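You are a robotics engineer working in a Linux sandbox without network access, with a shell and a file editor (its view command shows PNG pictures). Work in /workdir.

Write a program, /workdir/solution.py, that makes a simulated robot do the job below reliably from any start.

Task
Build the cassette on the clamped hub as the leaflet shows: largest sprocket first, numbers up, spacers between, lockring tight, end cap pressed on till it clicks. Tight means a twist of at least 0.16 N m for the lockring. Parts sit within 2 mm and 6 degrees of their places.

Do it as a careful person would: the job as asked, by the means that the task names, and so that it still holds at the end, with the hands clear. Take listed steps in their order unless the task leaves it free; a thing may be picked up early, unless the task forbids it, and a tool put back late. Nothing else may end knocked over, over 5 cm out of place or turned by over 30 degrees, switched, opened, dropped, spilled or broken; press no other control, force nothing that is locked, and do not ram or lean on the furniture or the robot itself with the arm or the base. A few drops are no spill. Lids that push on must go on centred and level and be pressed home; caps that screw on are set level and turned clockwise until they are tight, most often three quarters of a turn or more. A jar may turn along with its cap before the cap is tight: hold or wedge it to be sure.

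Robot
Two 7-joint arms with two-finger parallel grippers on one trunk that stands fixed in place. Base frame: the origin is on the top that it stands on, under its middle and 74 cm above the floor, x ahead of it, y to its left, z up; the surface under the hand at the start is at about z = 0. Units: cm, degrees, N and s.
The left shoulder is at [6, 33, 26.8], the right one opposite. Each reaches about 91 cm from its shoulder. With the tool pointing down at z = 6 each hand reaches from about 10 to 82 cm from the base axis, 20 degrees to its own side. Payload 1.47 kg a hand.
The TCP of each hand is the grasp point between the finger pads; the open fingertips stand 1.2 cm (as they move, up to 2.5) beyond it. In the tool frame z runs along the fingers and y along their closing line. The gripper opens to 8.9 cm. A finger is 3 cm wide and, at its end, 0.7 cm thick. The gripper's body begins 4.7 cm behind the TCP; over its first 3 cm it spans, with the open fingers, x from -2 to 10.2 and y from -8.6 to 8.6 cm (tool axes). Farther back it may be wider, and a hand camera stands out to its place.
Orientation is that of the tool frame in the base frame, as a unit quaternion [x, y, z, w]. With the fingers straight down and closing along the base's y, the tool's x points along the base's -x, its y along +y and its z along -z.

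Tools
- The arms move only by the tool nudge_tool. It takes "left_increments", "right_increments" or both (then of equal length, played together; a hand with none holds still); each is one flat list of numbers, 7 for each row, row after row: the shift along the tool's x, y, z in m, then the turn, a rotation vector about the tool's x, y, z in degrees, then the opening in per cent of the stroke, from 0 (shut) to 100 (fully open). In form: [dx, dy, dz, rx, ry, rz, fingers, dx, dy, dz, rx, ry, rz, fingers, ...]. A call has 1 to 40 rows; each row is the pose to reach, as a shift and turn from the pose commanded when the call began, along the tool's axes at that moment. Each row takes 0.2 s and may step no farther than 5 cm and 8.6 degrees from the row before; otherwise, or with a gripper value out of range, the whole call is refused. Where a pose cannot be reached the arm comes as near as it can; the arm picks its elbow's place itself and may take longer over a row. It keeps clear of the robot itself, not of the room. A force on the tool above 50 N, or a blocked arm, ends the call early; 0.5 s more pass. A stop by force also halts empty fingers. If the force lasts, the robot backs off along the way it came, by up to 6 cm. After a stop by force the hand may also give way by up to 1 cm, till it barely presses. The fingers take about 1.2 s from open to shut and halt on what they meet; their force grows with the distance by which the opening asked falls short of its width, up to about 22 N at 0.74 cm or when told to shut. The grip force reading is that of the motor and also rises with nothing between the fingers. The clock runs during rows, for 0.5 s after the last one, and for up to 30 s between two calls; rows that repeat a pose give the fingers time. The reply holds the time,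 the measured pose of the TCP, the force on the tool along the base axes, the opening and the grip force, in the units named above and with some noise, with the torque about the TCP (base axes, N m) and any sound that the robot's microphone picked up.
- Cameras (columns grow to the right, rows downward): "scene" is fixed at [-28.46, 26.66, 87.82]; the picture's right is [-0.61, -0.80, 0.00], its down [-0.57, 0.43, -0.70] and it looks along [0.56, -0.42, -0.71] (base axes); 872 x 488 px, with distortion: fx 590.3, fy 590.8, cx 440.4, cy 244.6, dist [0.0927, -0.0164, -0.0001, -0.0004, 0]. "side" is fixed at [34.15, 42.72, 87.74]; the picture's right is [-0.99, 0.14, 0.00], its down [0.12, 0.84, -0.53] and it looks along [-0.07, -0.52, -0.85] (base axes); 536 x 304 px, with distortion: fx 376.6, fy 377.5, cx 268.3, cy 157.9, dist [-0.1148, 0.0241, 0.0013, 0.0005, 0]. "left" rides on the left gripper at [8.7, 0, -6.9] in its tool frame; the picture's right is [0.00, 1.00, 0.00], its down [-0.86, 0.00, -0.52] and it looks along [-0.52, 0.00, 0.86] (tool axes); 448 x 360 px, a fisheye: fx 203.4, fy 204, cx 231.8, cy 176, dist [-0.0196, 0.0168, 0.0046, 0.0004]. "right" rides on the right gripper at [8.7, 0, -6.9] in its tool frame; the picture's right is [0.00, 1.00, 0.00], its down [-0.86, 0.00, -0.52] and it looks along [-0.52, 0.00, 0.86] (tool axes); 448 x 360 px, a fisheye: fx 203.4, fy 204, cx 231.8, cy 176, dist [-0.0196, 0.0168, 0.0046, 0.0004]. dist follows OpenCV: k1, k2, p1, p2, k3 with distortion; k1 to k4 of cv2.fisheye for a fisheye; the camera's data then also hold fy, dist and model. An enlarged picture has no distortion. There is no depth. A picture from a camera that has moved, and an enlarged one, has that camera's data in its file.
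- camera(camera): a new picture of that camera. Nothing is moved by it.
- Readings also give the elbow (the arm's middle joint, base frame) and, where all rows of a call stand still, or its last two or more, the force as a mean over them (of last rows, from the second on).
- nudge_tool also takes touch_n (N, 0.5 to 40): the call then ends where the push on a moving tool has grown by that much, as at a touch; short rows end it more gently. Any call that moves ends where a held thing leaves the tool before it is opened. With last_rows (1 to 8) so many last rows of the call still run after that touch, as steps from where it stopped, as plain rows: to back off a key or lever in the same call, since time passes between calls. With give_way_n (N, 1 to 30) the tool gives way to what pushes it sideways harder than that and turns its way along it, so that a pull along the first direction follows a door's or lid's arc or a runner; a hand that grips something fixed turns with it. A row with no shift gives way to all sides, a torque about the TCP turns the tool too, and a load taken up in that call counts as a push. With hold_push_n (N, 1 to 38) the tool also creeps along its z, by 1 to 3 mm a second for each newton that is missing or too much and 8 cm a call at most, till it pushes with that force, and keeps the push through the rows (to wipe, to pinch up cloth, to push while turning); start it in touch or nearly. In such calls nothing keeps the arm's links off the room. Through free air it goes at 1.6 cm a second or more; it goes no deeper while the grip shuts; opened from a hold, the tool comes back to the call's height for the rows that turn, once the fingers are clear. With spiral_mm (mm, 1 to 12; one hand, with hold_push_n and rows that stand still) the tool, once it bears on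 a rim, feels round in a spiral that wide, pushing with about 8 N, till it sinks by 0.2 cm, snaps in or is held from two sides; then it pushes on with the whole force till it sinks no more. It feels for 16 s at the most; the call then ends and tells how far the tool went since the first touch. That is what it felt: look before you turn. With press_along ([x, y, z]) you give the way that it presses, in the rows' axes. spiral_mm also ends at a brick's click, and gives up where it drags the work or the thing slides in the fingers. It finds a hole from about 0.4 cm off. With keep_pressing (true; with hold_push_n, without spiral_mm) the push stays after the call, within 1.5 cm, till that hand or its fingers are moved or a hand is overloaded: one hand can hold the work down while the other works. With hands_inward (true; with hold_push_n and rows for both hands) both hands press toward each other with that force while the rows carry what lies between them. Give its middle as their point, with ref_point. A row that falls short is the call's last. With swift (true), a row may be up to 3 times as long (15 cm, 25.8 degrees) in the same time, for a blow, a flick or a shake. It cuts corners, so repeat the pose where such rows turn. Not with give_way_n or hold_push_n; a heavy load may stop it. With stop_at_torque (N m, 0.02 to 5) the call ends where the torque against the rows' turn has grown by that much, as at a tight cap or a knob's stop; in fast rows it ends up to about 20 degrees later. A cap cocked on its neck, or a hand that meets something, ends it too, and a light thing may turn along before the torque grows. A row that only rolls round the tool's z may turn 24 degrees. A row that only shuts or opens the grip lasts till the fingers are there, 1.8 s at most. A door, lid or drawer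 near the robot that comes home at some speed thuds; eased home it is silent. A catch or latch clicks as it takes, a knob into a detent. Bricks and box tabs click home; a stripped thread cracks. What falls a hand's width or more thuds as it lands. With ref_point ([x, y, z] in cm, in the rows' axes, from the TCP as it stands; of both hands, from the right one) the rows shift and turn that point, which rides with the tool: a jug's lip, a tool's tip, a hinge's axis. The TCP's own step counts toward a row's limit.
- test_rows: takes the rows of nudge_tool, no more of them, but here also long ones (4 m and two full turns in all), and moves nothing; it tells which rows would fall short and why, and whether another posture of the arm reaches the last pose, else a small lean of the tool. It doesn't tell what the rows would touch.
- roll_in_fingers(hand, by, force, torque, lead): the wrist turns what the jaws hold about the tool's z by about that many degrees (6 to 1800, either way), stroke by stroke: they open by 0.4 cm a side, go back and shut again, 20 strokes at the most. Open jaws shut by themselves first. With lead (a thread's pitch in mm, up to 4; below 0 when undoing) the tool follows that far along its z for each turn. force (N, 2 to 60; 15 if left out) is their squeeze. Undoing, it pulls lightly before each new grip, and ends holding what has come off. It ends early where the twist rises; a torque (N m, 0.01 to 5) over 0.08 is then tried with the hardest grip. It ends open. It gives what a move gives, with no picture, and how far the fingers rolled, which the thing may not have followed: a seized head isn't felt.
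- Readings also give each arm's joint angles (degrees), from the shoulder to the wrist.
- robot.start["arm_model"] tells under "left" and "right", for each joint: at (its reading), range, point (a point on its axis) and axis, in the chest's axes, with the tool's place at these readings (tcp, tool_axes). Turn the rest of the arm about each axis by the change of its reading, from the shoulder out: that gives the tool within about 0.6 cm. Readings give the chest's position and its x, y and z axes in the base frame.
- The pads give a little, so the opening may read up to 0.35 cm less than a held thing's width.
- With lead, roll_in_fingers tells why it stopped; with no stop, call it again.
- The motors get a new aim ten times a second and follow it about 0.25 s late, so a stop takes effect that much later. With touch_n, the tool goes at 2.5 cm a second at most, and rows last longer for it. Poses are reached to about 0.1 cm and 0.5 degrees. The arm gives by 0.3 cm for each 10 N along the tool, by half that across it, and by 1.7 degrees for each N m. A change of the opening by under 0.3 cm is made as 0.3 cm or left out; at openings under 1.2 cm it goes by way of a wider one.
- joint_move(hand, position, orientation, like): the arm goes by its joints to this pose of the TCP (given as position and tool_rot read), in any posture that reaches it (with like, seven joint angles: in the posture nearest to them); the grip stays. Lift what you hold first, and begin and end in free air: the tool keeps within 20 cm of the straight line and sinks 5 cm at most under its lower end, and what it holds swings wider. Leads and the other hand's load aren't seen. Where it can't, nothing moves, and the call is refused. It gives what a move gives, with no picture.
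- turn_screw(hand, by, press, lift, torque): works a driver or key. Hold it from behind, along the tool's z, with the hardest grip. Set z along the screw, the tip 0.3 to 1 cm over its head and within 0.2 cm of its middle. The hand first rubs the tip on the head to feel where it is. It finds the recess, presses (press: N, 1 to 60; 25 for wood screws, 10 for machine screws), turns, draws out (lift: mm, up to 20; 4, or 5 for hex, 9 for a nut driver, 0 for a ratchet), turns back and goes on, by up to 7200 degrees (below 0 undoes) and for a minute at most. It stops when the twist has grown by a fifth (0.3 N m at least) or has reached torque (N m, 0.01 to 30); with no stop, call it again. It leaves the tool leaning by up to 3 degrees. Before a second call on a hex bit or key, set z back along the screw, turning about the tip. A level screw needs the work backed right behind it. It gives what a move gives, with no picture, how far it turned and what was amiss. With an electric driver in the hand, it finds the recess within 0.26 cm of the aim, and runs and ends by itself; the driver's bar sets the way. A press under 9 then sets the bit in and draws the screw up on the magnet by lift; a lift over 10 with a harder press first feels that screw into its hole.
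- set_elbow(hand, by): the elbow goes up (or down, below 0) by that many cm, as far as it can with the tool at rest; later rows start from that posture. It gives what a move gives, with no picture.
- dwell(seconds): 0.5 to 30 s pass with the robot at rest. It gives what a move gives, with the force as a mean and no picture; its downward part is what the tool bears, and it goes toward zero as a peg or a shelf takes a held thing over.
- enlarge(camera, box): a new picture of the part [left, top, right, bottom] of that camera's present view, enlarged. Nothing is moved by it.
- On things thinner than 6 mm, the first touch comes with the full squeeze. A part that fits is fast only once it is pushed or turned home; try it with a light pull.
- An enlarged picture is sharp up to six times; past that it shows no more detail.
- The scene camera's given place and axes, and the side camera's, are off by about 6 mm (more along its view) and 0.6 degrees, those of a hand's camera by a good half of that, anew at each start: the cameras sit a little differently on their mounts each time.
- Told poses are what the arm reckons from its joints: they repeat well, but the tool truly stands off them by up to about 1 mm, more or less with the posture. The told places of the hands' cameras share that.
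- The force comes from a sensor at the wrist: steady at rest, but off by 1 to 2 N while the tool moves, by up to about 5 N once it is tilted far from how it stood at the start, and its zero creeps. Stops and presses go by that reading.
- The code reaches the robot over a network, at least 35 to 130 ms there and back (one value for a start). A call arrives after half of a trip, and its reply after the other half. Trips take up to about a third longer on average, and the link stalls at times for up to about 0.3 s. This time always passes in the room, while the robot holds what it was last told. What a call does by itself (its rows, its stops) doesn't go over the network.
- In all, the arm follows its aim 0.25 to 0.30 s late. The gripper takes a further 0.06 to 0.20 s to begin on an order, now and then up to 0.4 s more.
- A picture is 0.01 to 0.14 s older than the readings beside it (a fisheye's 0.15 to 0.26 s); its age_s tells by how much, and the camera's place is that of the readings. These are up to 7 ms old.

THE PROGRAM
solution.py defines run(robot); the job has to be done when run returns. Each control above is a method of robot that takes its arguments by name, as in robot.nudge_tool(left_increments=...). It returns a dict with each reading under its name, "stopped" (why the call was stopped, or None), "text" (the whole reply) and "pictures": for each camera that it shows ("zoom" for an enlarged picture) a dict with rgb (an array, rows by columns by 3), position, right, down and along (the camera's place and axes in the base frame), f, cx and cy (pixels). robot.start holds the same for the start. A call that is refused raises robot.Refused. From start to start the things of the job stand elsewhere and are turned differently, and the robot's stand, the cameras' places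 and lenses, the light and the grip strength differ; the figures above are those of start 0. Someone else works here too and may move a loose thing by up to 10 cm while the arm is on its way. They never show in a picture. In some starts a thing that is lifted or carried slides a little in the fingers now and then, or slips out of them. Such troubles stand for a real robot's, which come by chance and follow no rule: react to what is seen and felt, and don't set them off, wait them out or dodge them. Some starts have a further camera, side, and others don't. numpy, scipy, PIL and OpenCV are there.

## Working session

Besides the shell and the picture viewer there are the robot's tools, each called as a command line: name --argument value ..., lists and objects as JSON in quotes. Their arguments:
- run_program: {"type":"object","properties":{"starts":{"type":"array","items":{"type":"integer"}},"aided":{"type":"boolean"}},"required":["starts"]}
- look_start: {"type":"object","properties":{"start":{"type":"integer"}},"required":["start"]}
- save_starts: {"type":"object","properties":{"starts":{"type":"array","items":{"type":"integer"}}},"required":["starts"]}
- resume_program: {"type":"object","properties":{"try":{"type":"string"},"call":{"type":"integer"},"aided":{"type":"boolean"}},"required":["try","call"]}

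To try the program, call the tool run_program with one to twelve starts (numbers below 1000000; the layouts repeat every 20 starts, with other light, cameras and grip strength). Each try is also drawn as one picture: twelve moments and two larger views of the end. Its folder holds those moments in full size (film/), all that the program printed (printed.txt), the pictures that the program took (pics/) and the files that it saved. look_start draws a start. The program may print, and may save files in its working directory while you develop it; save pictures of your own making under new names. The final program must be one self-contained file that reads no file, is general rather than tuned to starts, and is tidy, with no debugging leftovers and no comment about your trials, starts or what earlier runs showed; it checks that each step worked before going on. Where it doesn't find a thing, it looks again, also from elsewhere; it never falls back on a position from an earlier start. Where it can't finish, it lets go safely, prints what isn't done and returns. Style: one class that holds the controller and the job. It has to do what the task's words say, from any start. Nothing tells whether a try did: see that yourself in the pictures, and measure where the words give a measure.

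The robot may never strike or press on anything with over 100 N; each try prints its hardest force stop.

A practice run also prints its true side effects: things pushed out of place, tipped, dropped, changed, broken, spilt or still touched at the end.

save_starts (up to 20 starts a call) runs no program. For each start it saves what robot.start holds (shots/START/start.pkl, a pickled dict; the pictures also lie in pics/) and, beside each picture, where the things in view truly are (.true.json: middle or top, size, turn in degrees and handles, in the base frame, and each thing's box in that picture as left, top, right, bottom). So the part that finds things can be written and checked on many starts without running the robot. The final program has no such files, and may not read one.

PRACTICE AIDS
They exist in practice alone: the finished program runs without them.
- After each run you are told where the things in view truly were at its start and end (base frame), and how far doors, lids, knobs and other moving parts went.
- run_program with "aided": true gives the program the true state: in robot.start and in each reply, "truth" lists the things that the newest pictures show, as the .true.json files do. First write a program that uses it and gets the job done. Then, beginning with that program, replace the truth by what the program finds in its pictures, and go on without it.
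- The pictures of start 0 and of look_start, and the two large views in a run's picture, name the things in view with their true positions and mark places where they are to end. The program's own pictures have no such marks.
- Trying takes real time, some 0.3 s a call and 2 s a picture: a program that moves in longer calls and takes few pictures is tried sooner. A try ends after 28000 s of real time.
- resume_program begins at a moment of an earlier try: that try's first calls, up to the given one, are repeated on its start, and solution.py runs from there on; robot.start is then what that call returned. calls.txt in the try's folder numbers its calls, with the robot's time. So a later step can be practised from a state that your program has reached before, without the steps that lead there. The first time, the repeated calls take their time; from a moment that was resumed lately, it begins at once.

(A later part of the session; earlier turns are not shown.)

```bash
cd /workdir; ls; ls src dev; wc -l src/*.py; cat mk.sh; cat dev/x6.py; cat dev/xh.py; cat dev/true.py
```

```text
__pycache__
dev
emb.sh
last.sh
lg.sh
mk.sh
mont.py
pics
runs
shots
solution.py
src
start0
tools_dump.py
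v
dev:
a1.py
a10.py
a2.py
a3.py
a4.py
a5.py
a6.py
a7.py
a8.py
a9.py
cam.py
core1.py
e1.py
e2.py
e3.py
ex.py
kin0.py
lib0.py
mk_true.py
off.py
sol.py
state.py
t1.py
t10.py
t11.py
t12.py
t13.py
t2.py
t3.py
t4.py
t5.py
t6.py
t7.py
t8.py
t9.py
true.py
x1.py
x2.py
x3.py
x4.py
x5.py
x6.py
xh.py

src:
p0_head.py
p0b_parts.py
p1_util.py
p1b_shapes.py
p2_init.py
p3_arm.py
p4_move.py
p5_pic.py
p6_fit.py
p7_find.py
p8_survey.py
p9_plate.py
pa_ring.py
   43 src/p0_head.py
   12 src/p0b_parts.py
   62 src/p1_util.py
   82 src/p1b_shapes.py
   42 src/p2_init.py
  151 src/p3_arm.py
  125 src/p4_move.py
   50 src/p5_pic.py
   87 src/p6_fit.py
   68 src/p7_find.py
   34 src/p8_survey.py
  148 src/p9_plate.py
  117 src/pa_ring.py
 1021 total
#!/bin/bash
cd /workdir; cat src/p*.py > dev/sol.py; cat dev/sol.py "$@" > solution.py; python3 -m py_compile solution.py
def loose_tracks(middle, width, depth):
    out=[]
    for lean in (0,15,25,35,45,-15,-25,-35,-45):
        for b in range(0,360,20):
            axes=upright(b); axes=turn(axes[:,1],lean)@axes; along=axes[:,2]
            low=axes[:,0]*np.sign(-axes[2,0]) if lean else 0*UP
            g=middle+along*(depth-finger_reach(width))-low*0.6
            out.append((lean,[(g-along*8,axes),(g-along*5,axes),(g,axes),(g+UP*1-along*4,axes)]))
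    return out
def run(robot):
    c=restore(robot); c.aim={h:c.pose(h) for h in HANDS}
    for t in robot.camera(camera='right')['truth']+robot.camera(camera='scene')['truth']:
        if 'lock' in t['name'] or 'cap' in t['name'] or 'hub' in t['name']: c.log(t)
    m=np.array([14.2,-2.7,0.95]); O=loose_tracks(m,4.0,0.4); ex=np.array([4*abs(l) for l,_ in O])
    hand,n=c.send([t for _,t in O],5.5,{h:ex for h in HANDS}); lean,T=O[n]; c.log('lean',lean,hand)
    c.glide(hand,T[1:2]); c.snap(hand,m,3.2); c.glide(hand,T[2:3],touch_n=5); c.grip(hand,0); p,ax=c.pose(hand); off=(m-p)@ax
    c.glide(hand,T[3:],step=1.5); c.load[hand]=np.array([[*off,2.3]])
    tr=[[(level(c.axis[hand],z)-turn(UP,b)@ax@off,turn(UP,b)@ax) for z in (20,18,15)] for b in range(0,360,20)]
    T=tr[c.go(hand,tr)]; c.glide(hand,T[1:2]); c.snap(hand,level(c.axis[hand],18),3.2); axis=c.find_stack(hand); ax=T[0][1]
    c.glide(hand,[(level(axis,16.2)-ax@off,ax)]); c.snap(hand,level(c.axis[hand],15.5),3.2)
    c.glide(hand,[(level(axis,14.2)-ax@off,ax)],step=.3,touch_n=6); c.log('ring middle at',c.pose(hand)[0]+ax@off); c.snap(hand,level(c.axis[hand],15),3.2)
    c.grip(hand,5.2); c.load[hand]=np.zeros((0,4)); c.snap(hand,level(c.axis[hand],15),3.2); c.shift(hand,6*UP)
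    tr=c.hub_tracks(hand,(22,19,17)); T=tr[c.go(hand,tr)]; c.glide(hand,T[1:2]); c.snap(hand,level(c.axis[hand],15),3.2); c.hand=hand; save(c,'ringset')

HUBS={0:(26,-9),1:(31,11),2:(26,1),3:(26,-4),4:(36,16),5:(31,-9),6:(36,16),7:(36,16),8:(26,1),9:(31,11),10:(36,6),11:(36,6),12:(36,-4),13:(26,-4),14:(36,16),15:(31,11),16:(36,-14),17:(31,1),18:(36,16),19:(31,-4)}
import pickle,os
def save(c,name):
    d={k:v for k,v in c.__dict__.items() if k not in ('robot','reading','log')}
    d['last']={k:v for k,v in c.reading.items() if k not in ('pictures','truth')}; d['first']={**d['last'],'pictures':{h:{**c.robot.start['pictures'][h],'rgb':np.zeros((360,448,0),np.uint8)} for h in HANDS}}
    pickle.dump(d,open(name+'.pkl','wb'))
def truth(c,tag=''):
    r=c.robot.camera(camera='scene')
    T=r.get('truth',[])
    c.log('TRUTH',tag,' '.join(f"{t['centre'][2]}"+(f"(d{np.linalg.norm(np.array(t['centre'][:2])-c.hub[:2]):.1f},t{t['tilt']})" if t['tilt']>1 or np.linalg.norm(np.array(t['centre'][:2])-c.hub[:2])>.17 else '') for t in sorted(T,key=lambda t:t['centre'][2]) if np.linalg.norm(np.array(t['centre'][:2])-c.hub[:2])<5))
    return T
def prep(robot,s):
    c=CassetteBuilder(robot); W={}
    for h,y in (('left',12),('right',-12)):
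        c.park(OTHER[h]); eye=np.array([27,y,47.]); c.look(h,eye,level(eye,0)); W[h]=[c.snap(h,level(eye,0),60)]
    c.hub=np.array([*HUBS[s],0.]); c.boxes=c.room(c.hub)
    c.racked={k:(np.array(m),np.array(n)) for k,(m,n) in TRUE[s]['plates'].items()}
    for h in ('right','left'): c.calibrate(h,W[h])
    c.hub=(c.axis['left']+c.axis['right'])/2
    return c
TRUE={0: {'all': [[35.2, -34.0, 7.7], [37.6, 15.8, 7.3], [12.4, 4.3, 2.7], [30.3, -34.0, 6.5], [11.9, -20.6, 2.7], [27.9, 15.8, 5.9], [18.8, 4.2, 2.7], [32.7, 15.8, 5.3], [18.3, -20.9, 2.7], [20.6, -34.0, 4.9], [25.2, 4.2, 2.7], [23.1, 15.7, 4.5], [24.7, -21.2, 2.7], [25.4, -34.0, 4.1], [31.6, 4.2, 2.7], [18.2, 15.7, 3.7]], 'plates': {0: ([35.2, -34.0, 7.7], [-1.0, -0.0, 0]), 1: ([37.6, 15.8, 7.3], [-1.0, -0.0, 0]), 2: ([30.3, -34.0, 6.5], [-1.0, -0.0, 0]), 3: ([27.9, 15.8, 5.9], [-1.0, -0.0, 0]), 4: ([32.7, 15.8, 5.3], [-1.0, -0.0, 0]), 5: ([20.6, -34.0, 4.9], [-1.0, -0.0, 0]), 6: ([23.1, 15.7, 4.5], [-1.0, -0.0, 0]), 7: ([25.4, -34.0, 4.1], [-1.0, -0.0, 0]), 8: ([18.2, 15.7, 3.7], [-1.0, -0.0, 0]), 9: ([15.76, -34.0, 3.25], [-1.0, -0.0, 0])}, 'sp': [[12.4, 4.3, 2.7], [11.9, -20.6, 2.7], [18.8, 4.2, 2.7], [18.3, -20.9, 2.7], [25.2, 4.2, 2.7], [24.7, -21.2, 2.7], [31.6, 4.2, 2.7]]}, 1: {'all': [[40.5, -13.3, 7.7], [40.0, 34.8, 7.3], [20.8, 23.5, 2.7], [35.7, -13.6, 6.5], [22.4, -1.2, 2.7], [30.4, 34.4, 5.9], [27.2, 23.4, 2.7], [35.1, 34.6, 5.3], [28.8, -0.4, 2.7], [26.1, -14.2, 4.9], [33.6, 23.2, 2.7], [25.5, 34.2, 4.5], [35.1, 0.4, 2.7], [30.8, -13.9, 4.1], [40.0, 23.0, 2.7], [20.7, 33.9, 3.7]], 'plates': {0: ([40.5, -13.3, 7.7], [-0.9976, -0.0698, 0]), 1: ([40.0, 34.8, 7.3], [-0.9994, -0.0349, 0]), 2: ([35.7, -13.6, 6.5], [-0.9976, -0.0698, 0]), 3: ([30.4, 34.4, 5.9], [-0.9994, -0.0349, 0]), 4: ([35.1, 34.6, 5.3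], [-0.9994, -0.0349, 0]), 5: ([26.1, -14.2, 4.9], [-0.9976, -0.0698, 0]), 6: ([25.5, 34.2, 4.5], [-0.9994, -0.0349, 0]), 7: ([30.8, -13.9, 4.1], [-0.9976, -0.0698, 0]), 8: ([20.7, 33.9, 3.7], [-0.9994, -0.0349, 0]), 9: ([21.27, -14.54, 3.25], [-0.9976, -0.0698, 0])}, 'sp': [[20.8, 23.5, 2.7], [22.4, -1.2, 2.7], [27.2, 23.4, 2.7], [28.8, -0.4, 2.7], [33.6, 23.2, 2.7], [35.1, 0.4, 2.7], [40.0, 23.0, 2.7]]}, 2: {'all': [[35.1, -24.0, 7.7], [39.9, 24.8, 7.3], [17.5, 13.3, 2.7], [30.3, -24.0, 6.5], [15.4, -12.5, 2.7], [30.2, 24.4, 5.9], [23.8, 13.4, 2.7], [35.0, 24.6, 5.3], [21.8, -12.2, 2.7], [20.6, -24.0, 4.9], [30.2, 13.6, 2.7], [25.4, 24.2, 4.5], [28.2, -11.9, 2.7], [25.4, -24.0, 4.1], [36.6, 13.7, 2.7], [20.5, 24.0, 3.7]], 'plates': {0: ([35.1, -24.0, 7.7], [-1.0, -0.0, 0]), 1: ([39.9, 24.8, 7.3], [-0.9994, -0.0349, 0]), 2: ([30.3, -24.0, 6.5], [-1.0, -0.0, 0]), 3: ([30.2, 24.4, 5.9], [-0.9994, -0.0349, 0]), 4: ([35.0, 24.6, 5.3], [-0.9994, -0.0349, 0]), 5: ([20.6, -24.0, 4.9], [-1.0, -0.0, 0]), 6: ([25.4, 24.2, 4.5], [-0.9994, -0.0349, 0]), 7: ([25.4, -24.0, 4.1], [-1.0, -0.0, 0]), 8: ([20.5, 24.0, 3.7], [-0.9994, -0.0349, 0]), 9: ([15.76, -24.0, 3.25], [-1.0, -0.0, 0])}, 'sp': [[17.5, 13.3, 2.7], [15.4, -12.5, 2.7], [23.8, 13.4, 2.7], [21.8, -12.2, 2.7], [30.2, 13.6, 2.7], [28.2, -11.9, 2.7], [36.6, 13.7, 2.7]]}, 3: {'all': [[37.7, -28.2, 7.7], [35.1, 21.0, 7.3], [16.4, 9.1, 2.7], [32.8, -28.5, 6.5], [13.6, -16.4, 2.7], [25.5, 21.0, 5.9], [22.8, 8.9, 2.7], [30.2, 21.0, 5.3], [20.0, -16.0, 2.7], [23.2, -28.9, 4.9], [29.2, 8.7, 2.7], [20.6, 21.0, 4.5], [26.4, -15.6, 2.7], [28.0, -28.7, 4.1], [35.6, 8.6, 2.7], [15.8, 21.0, 3.7]], 'plates': {0: ([37.7, -28.2, 7.7], [-0.9986, -0.0523, 0]), 1: ([35.1, 21.0, 7.3], [-1.0, -0.0, 0]), 2: ([32.8, -28.5, 6.5], [-0.9986, -0.0523,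 0]), 3: ([25.5, 21.0, 5.9], [-1.0, -0.0, 0]), 4: ([30.2, 21.0, 5.3], [-1.0, -0.0, 0]), 5: ([23.2, -28.9, 4.9], [-0.9986, -0.0523, 0]), 6: ([20.6, 21.0, 4.5], [-1.0, -0.0, 0]), 7: ([28.0, -28.7, 4.1], [-0.9986, -0.0523, 0]), 8: ([15.8, 21.0, 3.7], [-1.0, -0.0, 0]), 9: ([18.37, -29.15, 3.25], [-0.9986, -0.0523, 0])}, 'sp': [[16.4, 9.1, 2.7], [13.6, -16.4, 2.7], [22.8, 8.9, 2.7], [20.0, -16.0, 2.7], [29.2, 8.7, 2.7], [26.4, -15.6, 2.7], [35.6, 8.6, 2.7]]}, 4: {'all': [[47.5, -8.3, 7.7], [45.1, 41.0, 7.3], [25.8, 27.0, 2.7], [42.6, -8.2, 6.5], [23.6, 5.1, 2.7], [35.5, 41.0, 5.9], [32.2, 27.7, 2.7], [40.2, 41.0, 5.3], [30.0, 5.6, 2.7], [33.0, -8.1, 4.9], [38.5, 28.3, 2.7], [30.6, 41.0, 4.5], [36.4, 6.0, 2.7], [37.7, -8.2, 4.1], [44.9, 29.0, 2.7], [25.8, 41.0, 3.7]], 'plates': {0: ([47.5, -8.3, 7.7], [-0.9998, 0.0175, 0]), 1: ([45.1, 41.0, 7.3], [-1.0, -0.0, 0]), 2: ([42.6, -8.2, 6.5], [-0.9998, 0.0175, 0]), 3: ([35.5, 41.0, 5.9], [-1.0, -0.0, 0]), 4: ([40.2, 41.0, 5.3], [-1.0, -0.0, 0]), 5: ([33.0, -8.1, 4.9], [-0.9998, 0.0175, 0]), 6: ([30.6, 41.0, 4.5], [-1.0, -0.0, 0]), 7: ([37.7, -8.2, 4.1], [-0.9998, 0.0175, 0]), 8: ([25.8, 41.0, 3.7], [-1.0, -0.0, 0]), 9: ([28.16, -8.02, 3.25], [-0.9998, 0.0175, 0])}, 'sp': [[25.8, 27.0, 2.7], [23.6, 5.1, 2.7], [32.2, 27.7, 2.7], [30.0, 5.6, 2.7], [38.5, 28.3, 2.7], [36.4, 6.0, 2.7], [44.9, 29.0, 2.7]]}, 5: {'all': [[38.1, -33.1, 7.7], [42.3, 14.5, 7.3], [20.7, 3.8, 2.7], [33.3, -32.8, 6.5], [19.5, -20.6, 2.7], [32.7, 14.5, 5.9], [27.1, 3.8, 2.7], [37.4, 14.5, 5.3], [25.9, -20.6, 2.7], [23.7, -32.0, 4.9], [33.5, 3.8, 2.7], [27.8, 14.5, 4.5], [32.3, -20.7, 2.7], [28.4, -32.4, 4.1], [39.9, 3.8, 2.7], [23.0, 14.5, 3.7]], 'plates': {0: ([38.1, -33.1, 7.7], [-0.9962, 0.0872, 0]), 1: ([42.3, 14.5, 7.3], [-1.0, -0.0, 0]), 2: ([33.3, -32.8, 6.5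], [-0.9962, 0.0872, 0]), 3: ([32.7, 14.5, 5.9], [-1.0, -0.0, 0]), 4: ([37.4, 14.5, 5.3], [-1.0, -0.0, 0]), 5: ([23.7, -32.0, 4.9], [-0.9962, 0.0872, 0]), 6: ([27.8, 14.5, 4.5], [-1.0, -0.0, 0]), 7: ([28.4, -32.4, 4.1], [-0.9962, 0.0872, 0]), 8: ([23.0, 14.5, 3.7], [-1.0, -0.0, 0]), 9: ([18.88, -31.58, 3.25], [-0.9962, 0.0872, 0])}, 'sp': [[20.7, 3.8, 2.7], [19.5, -20.6, 2.7], [27.1, 3.8, 2.7], [25.9, -20.6, 2.7], [33.5, 3.8, 2.7], [32.3, -20.7, 2.7], [39.9, 3.8, 2.7]]}, 6: {'all': [[42.9, -8.4, 7.7], [44.2, 39.5, 7.3], [24.9, 27.9, 2.7], [38.0, -8.4, 6.5], [23.1, 6.4, 2.7], [34.5, 40.1, 5.9], [31.2, 27.3, 2.7], [39.3, 39.8, 5.3], [29.5, 6.1, 2.7], [28.4, -8.4, 4.9], [37.6, 26.7, 2.7], [29.7, 40.4, 4.5], [35.9, 5.9, 2.7], [33.1, -8.4, 4.1], [44.0, 26.1, 2.7], [24.9, 40.7, 3.7]], 'plates': {0: ([42.9, -8.4, 7.7], [-1.0, -0.0, 0]), 1: ([44.2, 39.5, 7.3], [-0.9986, 0.0523, 0]), 2: ([38.0, -8.4, 6.5], [-1.0, -0.0, 0]), 3: ([34.5, 40.1, 5.9], [-0.9986, 0.0523, 0]), 4: ([39.3, 39.8, 5.3], [-0.9986, 0.0523, 0]), 5: ([28.4, -8.4, 4.9], [-1.0, -0.0, 0]), 6: ([29.7, 40.4, 4.5], [-0.9986, 0.0523, 0]), 7: ([33.1, -8.4, 4.1], [-1.0, -0.0, 0]), 8: ([24.9, 40.7, 3.7], [-0.9986, 0.0523, 0]), 9: ([23.56, -8.4, 3.25], [-1.0, -0.0, 0])}, 'sp': [[24.9, 27.9, 2.7], [23.1, 6.4, 2.7], [31.2, 27.3, 2.7], [29.5, 6.1, 2.7], [37.6, 26.7, 2.7], [35.9, 5.9, 2.7], [44.0, 26.1, 2.7]]}, 7: {'all': [[41.8, -8.0, 7.7], [42.8, 39.6, 7.3], [25.7, 28.8, 2.7], [37.0, -7.7, 6.5], [23.2, 5.9, 2.7], [33.1, 39.9, 5.9], [32.1, 28.8, 2.7], [37.9, 39.8, 5.3], [29.6, 6.0, 2.7], [27.3, -7.3, 4.9], [38.5, 28.8, 2.7], [28.3, 40.0, 4.5], [36.0, 6.0, 2.7], [32.1, -7.5, 4.1], [44.9, 28.8, 2.7], [23.5, 40.1, 3.7]], 'plates': {0: ([41.8, -8.0, 7.7], [-0.9986, 0.0523, 0]), 1: ([42.8, 39.6, 7.3], [-0.9998, 0.0175, 0]), 2: ([37.0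, -7.7, 6.5], [-0.9986, 0.0523, 0]), 3: ([33.1, 39.9, 5.9], [-0.9998, 0.0175, 0]), 4: ([37.9, 39.8, 5.3], [-0.9998, 0.0175, 0]), 5: ([27.3, -7.3, 4.9], [-0.9986, 0.0523, 0]), 6: ([28.3, 40.0, 4.5], [-0.9998, 0.0175, 0]), 7: ([32.1, -7.5, 4.1], [-0.9986, 0.0523, 0]), 8: ([23.5, 40.1, 3.7], [-0.9998, 0.0175, 0]), 9: ([22.47, -7.05, 3.25], [-0.9986, 0.0523, 0])}, 'sp': [[25.7, 28.8, 2.7], [23.2, 5.9, 2.7], [32.1, 28.8, 2.7], [29.6, 6.0, 2.7], [38.5, 28.8, 2.7], [36.0, 6.0, 2.7], [44.9, 28.8, 2.7]]}, 8: {'all': [[35.4, -23.1, 7.7], [35.2, 25.9, 7.3], [16.0, 13.8, 2.7], [30.5, -23.2, 6.5], [17.1, -8.8, 2.7], [25.6, 25.2, 5.9], [22.4, 13.3, 2.7], [30.3, 25.6, 5.3], [23.5, -9.3, 2.7], [20.9, -23.4, 4.9], [28.8, 12.9, 2.7], [20.7, 24.8, 4.5], [29.9, -9.8, 2.7], [25.6, -23.3, 4.1], [35.2, 12.5, 2.7], [15.9, 24.4, 3.7]], 'plates': {0: ([35.4, -23.1, 7.7], [-0.9998, -0.0175, 0]), 1: ([35.2, 25.9, 7.3], [-0.9976, -0.0698, 0]), 2: ([30.5, -23.2, 6.5], [-0.9998, -0.0175, 0]), 3: ([25.6, 25.2, 5.9], [-0.9976, -0.0698, 0]), 4: ([30.3, 25.6, 5.3], [-0.9976, -0.0698, 0]), 5: ([20.9, -23.4, 4.9], [-0.9998, -0.0175, 0]), 6: ([20.7, 24.8, 4.5], [-0.9976, -0.0698, 0]), 7: ([25.6, -23.3, 4.1], [-0.9998, -0.0175, 0]), 8: ([15.9, 24.4, 3.7], [-0.9976, -0.0698, 0]), 9: ([16.06, -23.48, 3.25], [-0.9998, -0.0175, 0])}, 'sp': [[16.0, 13.8, 2.7], [17.1, -8.8, 2.7], [22.4, 13.3, 2.7], [23.5, -9.3, 2.7], [28.8, 12.9, 2.7], [29.9, -9.8, 2.7], [35.2, 12.5, 2.7]]}, 9: {'all': [[41.2, -13.6, 7.7], [43.1, 35.3, 7.3], [15.2, 25.5, 2.7], [36.3, -13.5, 6.5], [20.1, -1.4, 2.7], [33.5, 35.6, 5.9], [21.6, 25.3, 2.7], [38.3, 35.4, 5.3], [26.5, -1.6, 2.7], [26.7, -13.2, 4.9], [28.0, 25.2, 2.7], [28.6, 35.7, 4.5], [32.9, -1.9, 2.7], [31.4, -13.3, 4.1], [34.4, 25.0, 2.7], [23.8, 35.9, 3.7]], 'plates': {0: ([41.2, -13.6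, 7.7], [-0.9998, 0.0175, 0]), 1: ([43.1, 35.3, 7.3], [-0.9994, 0.0349, 0]), 2: ([36.3, -13.5, 6.5], [-0.9998, 0.0175, 0]), 3: ([33.5, 35.6, 5.9], [-0.9994, 0.0349, 0]), 4: ([38.3, 35.4, 5.3], [-0.9994, 0.0349, 0]), 5: ([26.7, -13.2, 4.9], [-0.9998, 0.0175, 0]), 6: ([28.6, 35.7, 4.5], [-0.9994, 0.0349, 0]), 7: ([31.4, -13.3, 4.1], [-0.9998, 0.0175, 0]), 8: ([23.8, 35.9, 3.7], [-0.9994, 0.0349, 0]), 9: ([21.86, -13.12, 3.25], [-0.9998, 0.0175, 0])}, 'sp': [[15.2, 25.5, 2.7], [20.1, -1.4, 2.7], [21.6, 25.3, 2.7], [26.5, -1.6, 2.7], [28.0, 25.2, 2.7], [32.9, -1.9, 2.7], [34.4, 25.0, 2.7]]}, 10: {'all': [[47.2, -20.2, 7.7], [39.7, 29.9, 7.3], [15.3, 17.6, 2.7], [42.4, -20.2, 6.5], [22.6, -7.2, 2.7], [30.1, 29.6, 5.9], [21.6, 18.0, 2.7], [34.9, 29.7, 5.3], [29.0, -6.3, 2.7], [32.7, -20.1, 4.9], [28.0, 18.3, 2.7], [25.2, 29.4, 4.5], [35.3, -5.5, 2.7], [37.5, -20.2, 4.1], [34.4, 18.6, 2.7], [20.4, 29.3, 3.7]], 'plates': {0: ([47.2, -20.2, 7.7], [-1.0, -0.0, 0]), 1: ([39.7, 29.9, 7.3], [-0.9994, -0.0349, 0]), 2: ([42.4, -20.2, 6.5], [-1.0, -0.0, 0]), 3: ([30.1, 29.6, 5.9], [-0.9994, -0.0349, 0]), 4: ([34.9, 29.7, 5.3], [-0.9994, -0.0349, 0]), 5: ([32.7, -20.1, 4.9], [-1.0, -0.0, 0]), 6: ([25.2, 29.4, 4.5], [-0.9994, -0.0349, 0]), 7: ([37.5, -20.2, 4.1], [-1.0, -0.0, 0]), 8: ([20.4, 29.3, 3.7], [-0.9994, -0.0349, 0]), 9: ([27.86, -20.1, 3.25], [-1.0, -0.0, 0])}, 'sp': [[15.3, 17.6, 2.7], [22.6, -7.2, 2.7], [21.6, 18.0, 2.7], [29.0, -6.3, 2.7], [28.0, 18.3, 2.7], [35.3, -5.5, 2.7], [34.4, 18.6, 2.7]]}, 11: {'all': [[49.8, -19.9, 7.7], [45.1, 30.0, 7.3], [26.6, 17.6, 2.7], [45.0, -19.7, 6.5], [26.8, -5.6, 2.7], [35.5, 29.5, 5.9], [33.0, 17.5, 2.7], [40.3, 29.7, 5.3], [33.2, -5.4, 2.7], [35.3, -19.1, 4.9], [39.4, 17.3, 2.7], [30.6, 29.2, 4.5], [39.6, -5.2, 2.7], [40.1, -19.4, 4.1],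 [45.8, 17.1, 2.7], [25.8, 29.0, 3.7]], 'plates': {0: ([49.8, -19.9, 7.7], [-0.9986, 0.0523, 0]), 1: ([45.1, 30.0, 7.3], [-0.9986, -0.0523, 0]), 2: ([45.0, -19.7, 6.5], [-0.9986, 0.0523, 0]), 3: ([35.5, 29.5, 5.9], [-0.9986, -0.0523, 0]), 4: ([40.3, 29.7, 5.3], [-0.9986, -0.0523, 0]), 5: ([35.3, -19.1, 4.9], [-0.9986, 0.0523, 0]), 6: ([30.6, 29.2, 4.5], [-0.9986, -0.0523, 0]), 7: ([40.1, -19.4, 4.1], [-0.9986, 0.0523, 0]), 8: ([25.8, 29.0, 3.7], [-0.9986, -0.0523, 0]), 9: ([30.47, -18.85, 3.25], [-0.9986, 0.0523, 0])}, 'sp': [[26.6, 17.6, 2.7], [26.8, -5.6, 2.7], [33.0, 17.5, 2.7], [33.2, -5.4, 2.7], [39.4, 17.3, 2.7], [39.6, -5.2, 2.7], [45.8, 17.1, 2.7]]}, 12: {'all': [[45.1, -29.0, 7.7], [45.1, 21.0, 7.3], [20.9, 6.5, 2.7], [40.3, -29.0, 6.5], [20.8, -12.8, 2.7], [35.5, 21.0, 5.9], [27.3, 6.7, 2.7], [40.2, 21.0, 5.3], [27.1, -14.0, 2.7], [30.6, -29.0, 4.9], [33.7, 6.8, 2.7], [30.6, 21.0, 4.5], [33.4, -15.2, 2.7], [35.4, -29.0, 4.1], [40.0, 7.0, 2.7], [25.8, 21.0, 3.7]], 'plates': {0: ([45.1, -29.0, 7.7], [-1.0, -0.0, 0]), 1: ([45.1, 21.0, 7.3], [-1.0, -0.0, 0]), 2: ([40.3, -29.0, 6.5], [-1.0, -0.0, 0]), 3: ([35.5, 21.0, 5.9], [-1.0, -0.0, 0]), 4: ([40.2, 21.0, 5.3], [-1.0, -0.0, 0]), 5: ([30.6, -29.0, 4.9], [-1.0, -0.0, 0]), 6: ([30.6, 21.0, 4.5], [-1.0, -0.0, 0]), 7: ([35.4, -29.0, 4.1], [-1.0, -0.0, 0]), 8: ([25.8, 21.0, 3.7], [-1.0, -0.0, 0]), 9: ([25.76, -29.0, 3.25], [-1.0, -0.0, 0])}, 'sp': [[20.9, 6.5, 2.7], [20.8, -12.8, 2.7], [27.3, 6.7, 2.7], [27.1, -14.0, 2.7], [33.7, 6.8, 2.7], [33.4, -15.2, 2.7], [40.0, 7.0, 2.7]]}, 13: {'all': [[36.4, -28.7, 7.7], [36.7, 20.4, 7.3], [12.9, 8.4, 2.7], [31.5, -28.6, 6.5], [17.9, -15.7, 2.7], [27.0, 19.6, 5.9], [19.3, 8.2, 2.7], [31.8, 20.0, 5.3], [24.3, -16.0, 2.7], [21.9, -28.3, 4.9], [25.7, 8.1, 2.7], [22.2, 19.2, 4.5],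 [30.7, -16.4, 2.7], [26.6, -28.5, 4.1], [32.1, 8.0, 2.7], [17.4, 18.9, 3.7]], 'plates': {0: ([36.4, -28.7, 7.7], [-0.9998, 0.0175, 0]), 1: ([36.7, 20.4, 7.3], [-0.9962, -0.0872, 0]), 2: ([31.5, -28.6, 6.5], [-0.9998, 0.0175, 0]), 3: ([27.0, 19.6, 5.9], [-0.9962, -0.0872, 0]), 4: ([31.8, 20.0, 5.3], [-0.9962, -0.0872, 0]), 5: ([21.9, -28.3, 4.9], [-0.9998, 0.0175, 0]), 6: ([22.2, 19.2, 4.5], [-0.9962, -0.0872, 0]), 7: ([26.6, -28.5, 4.1], [-0.9998, 0.0175, 0]), 8: ([17.4, 18.9, 3.7], [-0.9962, -0.0872, 0]), 9: ([17.06, -28.22, 3.25], [-0.9998, 0.0175, 0])}, 'sp': [[12.9, 8.4, 2.7], [17.9, -15.7, 2.7], [19.3, 8.2, 2.7], [24.3, -16.0, 2.7], [25.7, 8.1, 2.7], [30.7, -16.4, 2.7], [32.1, 8.0, 2.7]]}, 14: {'all': [[48.0, -8.2, 7.7], [42.4, 40.8, 7.3], [18.8, 26.2, 2.7], [43.1, -8.2, 6.5], [22.9, 5.6, 2.7], [32.8, 39.8, 5.9], [25.2, 26.9, 2.7], [37.5, 40.3, 5.3], [29.2, 4.8, 2.7], [33.5, -8.2, 4.9], [31.5, 27.6, 2.7], [27.9, 39.4, 4.5], [35.6, 4.0, 2.7], [38.2, -8.2, 4.1], [37.9, 28.3, 2.7], [23.1, 38.9, 3.7]], 'plates': {0: ([48.0, -8.2, 7.7], [-1.0, -0.0, 0]), 1: ([42.4, 40.8, 7.3], [-0.9962, -0.0872, 0]), 2: ([43.1, -8.2, 6.5], [-1.0, -0.0, 0]), 3: ([32.8, 39.8, 5.9], [-0.9962, -0.0872, 0]), 4: ([37.5, 40.3, 5.3], [-0.9962, -0.0872, 0]), 5: ([33.5, -8.2, 4.9], [-1.0, -0.0, 0]), 6: ([27.9, 39.4, 4.5], [-0.9962, -0.0872, 0]), 7: ([38.2, -8.2, 4.1], [-1.0, -0.0, 0]), 8: ([23.1, 38.9, 3.7], [-0.9962, -0.0872, 0]), 9: ([28.66, -8.2, 3.25], [-1.0, -0.0, 0])}, 'sp': [[18.8, 26.2, 2.7], [22.9, 5.6, 2.7], [25.2, 26.9, 2.7], [29.2, 4.8, 2.7], [31.5, 27.6, 2.7], [35.6, 4.0, 2.7], [37.9, 28.3, 2.7]]}, 15: {'all': [[43.4, -14.0, 7.7], [42.6, 35.6, 7.3], [20.4, 21.5, 2.7], [38.5, -14.1, 6.5], [22.0, -2.6, 2.7], [33.0, 35.3, 5.9], [26.8, 22.1, 2.7], [37.8, 35.5, 5.3], [28.4, -2.4, 2.7], [28.9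, -14.3, 4.9], [33.2, 22.6, 2.7], [28.1, 35.2, 4.5], [34.8, -2.2, 2.7], [33.6, -14.2, 4.1], [39.6, 23.2, 2.7], [23.3, 35.0, 3.7]], 'plates': {0: ([43.4, -14.0, 7.7], [-0.9998, -0.0175, 0]), 1: ([42.6, 35.6, 7.3], [-0.9994, -0.0349, 0]), 2: ([38.5, -14.1, 6.5], [-0.9998, -0.0175, 0]), 3: ([33.0, 35.3, 5.9], [-0.9994, -0.0349, 0]), 4: ([37.8, 35.5, 5.3], [-0.9994, -0.0349, 0]), 5: ([28.9, -14.3, 4.9], [-0.9998, -0.0175, 0]), 6: ([28.1, 35.2, 4.5], [-0.9994, -0.0349, 0]), 7: ([33.6, -14.2, 4.1], [-0.9998, -0.0175, 0]), 8: ([23.3, 35.0, 3.7], [-0.9994, -0.0349, 0]), 9: ([24.06, -14.38, 3.25], [-0.9998, -0.0175, 0])}, 'sp': [[20.4, 21.5, 2.7], [22.0, -2.6, 2.7], [26.8, 22.1, 2.7], [28.4, -2.4, 2.7], [33.2, 22.6, 2.7], [34.8, -2.2, 2.7], [39.6, 23.2, 2.7]]}, 16: {'all': [[40.2, -38.4, 7.7], [45.1, 11.0, 7.3], [26.9, -0.9, 2.7], [35.3, -38.7, 6.5], [24.8, -25.5, 2.7], [35.5, 11.0, 5.9], [33.3, -0.9, 2.7], [40.2, 11.0, 5.3], [31.1, -24.8, 2.7], [25.7, -39.5, 4.9], [39.7, -0.9, 2.7], [30.6, 11.0, 4.5], [37.5, -24.0, 2.7], [30.5, -39.1, 4.1], [46.1, -0.8, 2.7], [25.8, 11.0, 3.7]], 'plates': {0: ([40.2, -38.4, 7.7], [-0.9962, -0.0872, 0]), 1: ([45.1, 11.0, 7.3], [-1.0, -0.0, 0]), 2: ([35.3, -38.7, 6.5], [-0.9962, -0.0872, 0]), 3: ([35.5, 11.0, 5.9], [-1.0, -0.0, 0]), 4: ([40.2, 11.0, 5.3], [-1.0, -0.0, 0]), 5: ([25.7, -39.5, 4.9], [-0.9962, -0.0872, 0]), 6: ([30.6, 11.0, 4.5], [-1.0, -0.0, 0]), 7: ([30.5, -39.1, 4.1], [-0.9962, -0.0872, 0]), 8: ([25.8, 11.0, 3.7], [-1.0, -0.0, 0]), 9: ([20.88, -39.92, 3.25], [-0.9962, -0.0872, 0])}, 'sp': [[26.9, -0.9, 2.7], [24.8, -25.5, 2.7], [33.3, -0.9, 2.7], [31.1, -24.8, 2.7], [39.7, -0.9, 2.7], [37.5, -24.0, 2.7], [46.1, -0.8, 2.7]]}, 17: {'all': [[37.4, -23.7, 7.7], [39.0, 24.8, 7.3], [18.1, 13.2, 2.7], [32.5, -23.5, 6.5], [12.1, -12.8, 2.7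], [29.3, 25.0, 5.9], [24.4, 12.7, 2.7], [34.1, 24.9, 5.3], [18.5, -11.9, 2.7], [22.9, -23.2, 4.9], [30.8, 12.1, 2.7], [24.5, 25.2, 4.5], [24.8, -11.1, 2.7], [27.6, -23.4, 4.1], [37.2, 11.6, 2.7], [19.6, 25.3, 3.7]], 'plates': {0: ([37.4, -23.7, 7.7], [-0.9994, 0.0349, 0]), 1: ([39.0, 24.8, 7.3], [-0.9994, 0.0349, 0]), 2: ([32.5, -23.5, 6.5], [-0.9994, 0.0349, 0]), 3: ([29.3, 25.0, 5.9], [-0.9994, 0.0349, 0]), 4: ([34.1, 24.9, 5.3], [-0.9994, 0.0349, 0]), 5: ([22.9, -23.2, 4.9], [-0.9994, 0.0349, 0]), 6: ([24.5, 25.2, 4.5], [-0.9994, 0.0349, 0]), 7: ([27.6, -23.4, 4.1], [-0.9994, 0.0349, 0]), 8: ([19.6, 25.3, 3.7], [-0.9994, 0.0349, 0]), 9: ([18.06, -23.03, 3.25], [-0.9994, 0.0349, 0])}, 'sp': [[18.1, 13.2, 2.7], [12.1, -12.8, 2.7], [24.4, 12.7, 2.7], [18.5, -11.9, 2.7], [30.8, 12.1, 2.7], [24.8, -11.1, 2.7], [37.2, 11.6, 2.7]]}, 18: {'all': [[44.9, -8.3, 7.7], [41.8, 39.5, 7.3], [25.7, 28.8, 2.7], [40.1, -8.5, 6.5], [24.2, 3.9, 2.7], [32.1, 39.9, 5.9], [32.1, 28.8, 2.7], [36.9, 39.7, 5.3], [30.6, 4.2, 2.7], [30.5, -9.0, 4.9], [38.5, 28.8, 2.7], [27.3, 40.1, 4.5], [36.9, 4.5, 2.7], [35.2, -8.8, 4.1], [44.9, 28.8, 2.7], [22.5, 40.3, 3.7]], 'plates': {0: ([44.9, -8.3, 7.7], [-0.9986, -0.0523, 0]), 1: ([41.8, 39.5, 7.3], [-0.9994, 0.0349, 0]), 2: ([40.1, -8.5, 6.5], [-0.9986, -0.0523, 0]), 3: ([32.1, 39.9, 5.9], [-0.9994, 0.0349, 0]), 4: ([36.9, 39.7, 5.3], [-0.9994, 0.0349, 0]), 5: ([30.5, -9.0, 4.9], [-0.9986, -0.0523, 0]), 6: ([27.3, 40.1, 4.5], [-0.9994, 0.0349, 0]), 7: ([35.2, -8.8, 4.1], [-0.9986, -0.0523, 0]), 8: ([22.5, 40.3, 3.7], [-0.9994, 0.0349, 0]), 9: ([25.67, -9.25, 3.25], [-0.9986, -0.0523, 0])}, 'sp': [[25.7, 28.8, 2.7], [24.2, 3.9, 2.7], [32.1, 28.8, 2.7], [30.6, 4.2, 2.7], [38.5, 28.8, 2.7], [36.9, 4.5, 2.7], [44.9, 28.8, 2.7]]}, 19: {'all': [[40.6, -28.9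, 7.7], [43.1, 21.0, 7.3], [21.3, 6.6, 2.7], [35.7, -28.4, 6.5], [21.6, -13.3, 2.7], [33.4, 20.9, 5.9], [27.6, 6.9, 2.7], [38.2, 20.9, 5.3], [28.0, -14.0, 2.7], [26.1, -27.5, 4.9], [34.0, 7.3, 2.7], [28.6, 20.9, 4.5], [34.4, -14.7, 2.7], [30.9, -27.9, 4.1], [40.4, 7.6, 2.7], [23.8, 20.8, 3.7]], 'plates': {0: ([40.6, -28.9, 7.7], [-0.9945, 0.1045, 0]), 1: ([43.1, 21.0, 7.3], [-1.0, -0.0, 0]), 2: ([35.7, -28.4, 6.5], [-0.9945, 0.1045, 0]), 3: ([33.4, 20.9, 5.9], [-1.0, -0.0, 0]), 4: ([38.2, 20.9, 5.3], [-1.0, -0.0, 0]), 5: ([26.1, -27.5, 4.9], [-0.9945, 0.1045, 0]), 6: ([28.6, 20.9, 4.5], [-1.0, -0.0, 0]), 7: ([30.9, -27.9, 4.1], [-0.9945, 0.1045, 0]), 8: ([23.8, 20.8, 3.7], [-1.0, -0.0, 0]), 9: ([21.29, -26.99, 3.25], [-0.9945, 0.1045, 0])}, 'sp': [[21.3, 6.6, 2.7], [21.6, -13.3, 2.7], [27.6, 6.9, 2.7], [28.0, -14.0, 2.7], [34.0, 7.3, 2.7], [34.4, -14.7, 2.7], [40.4, 7.6, 2.7]]}}
```

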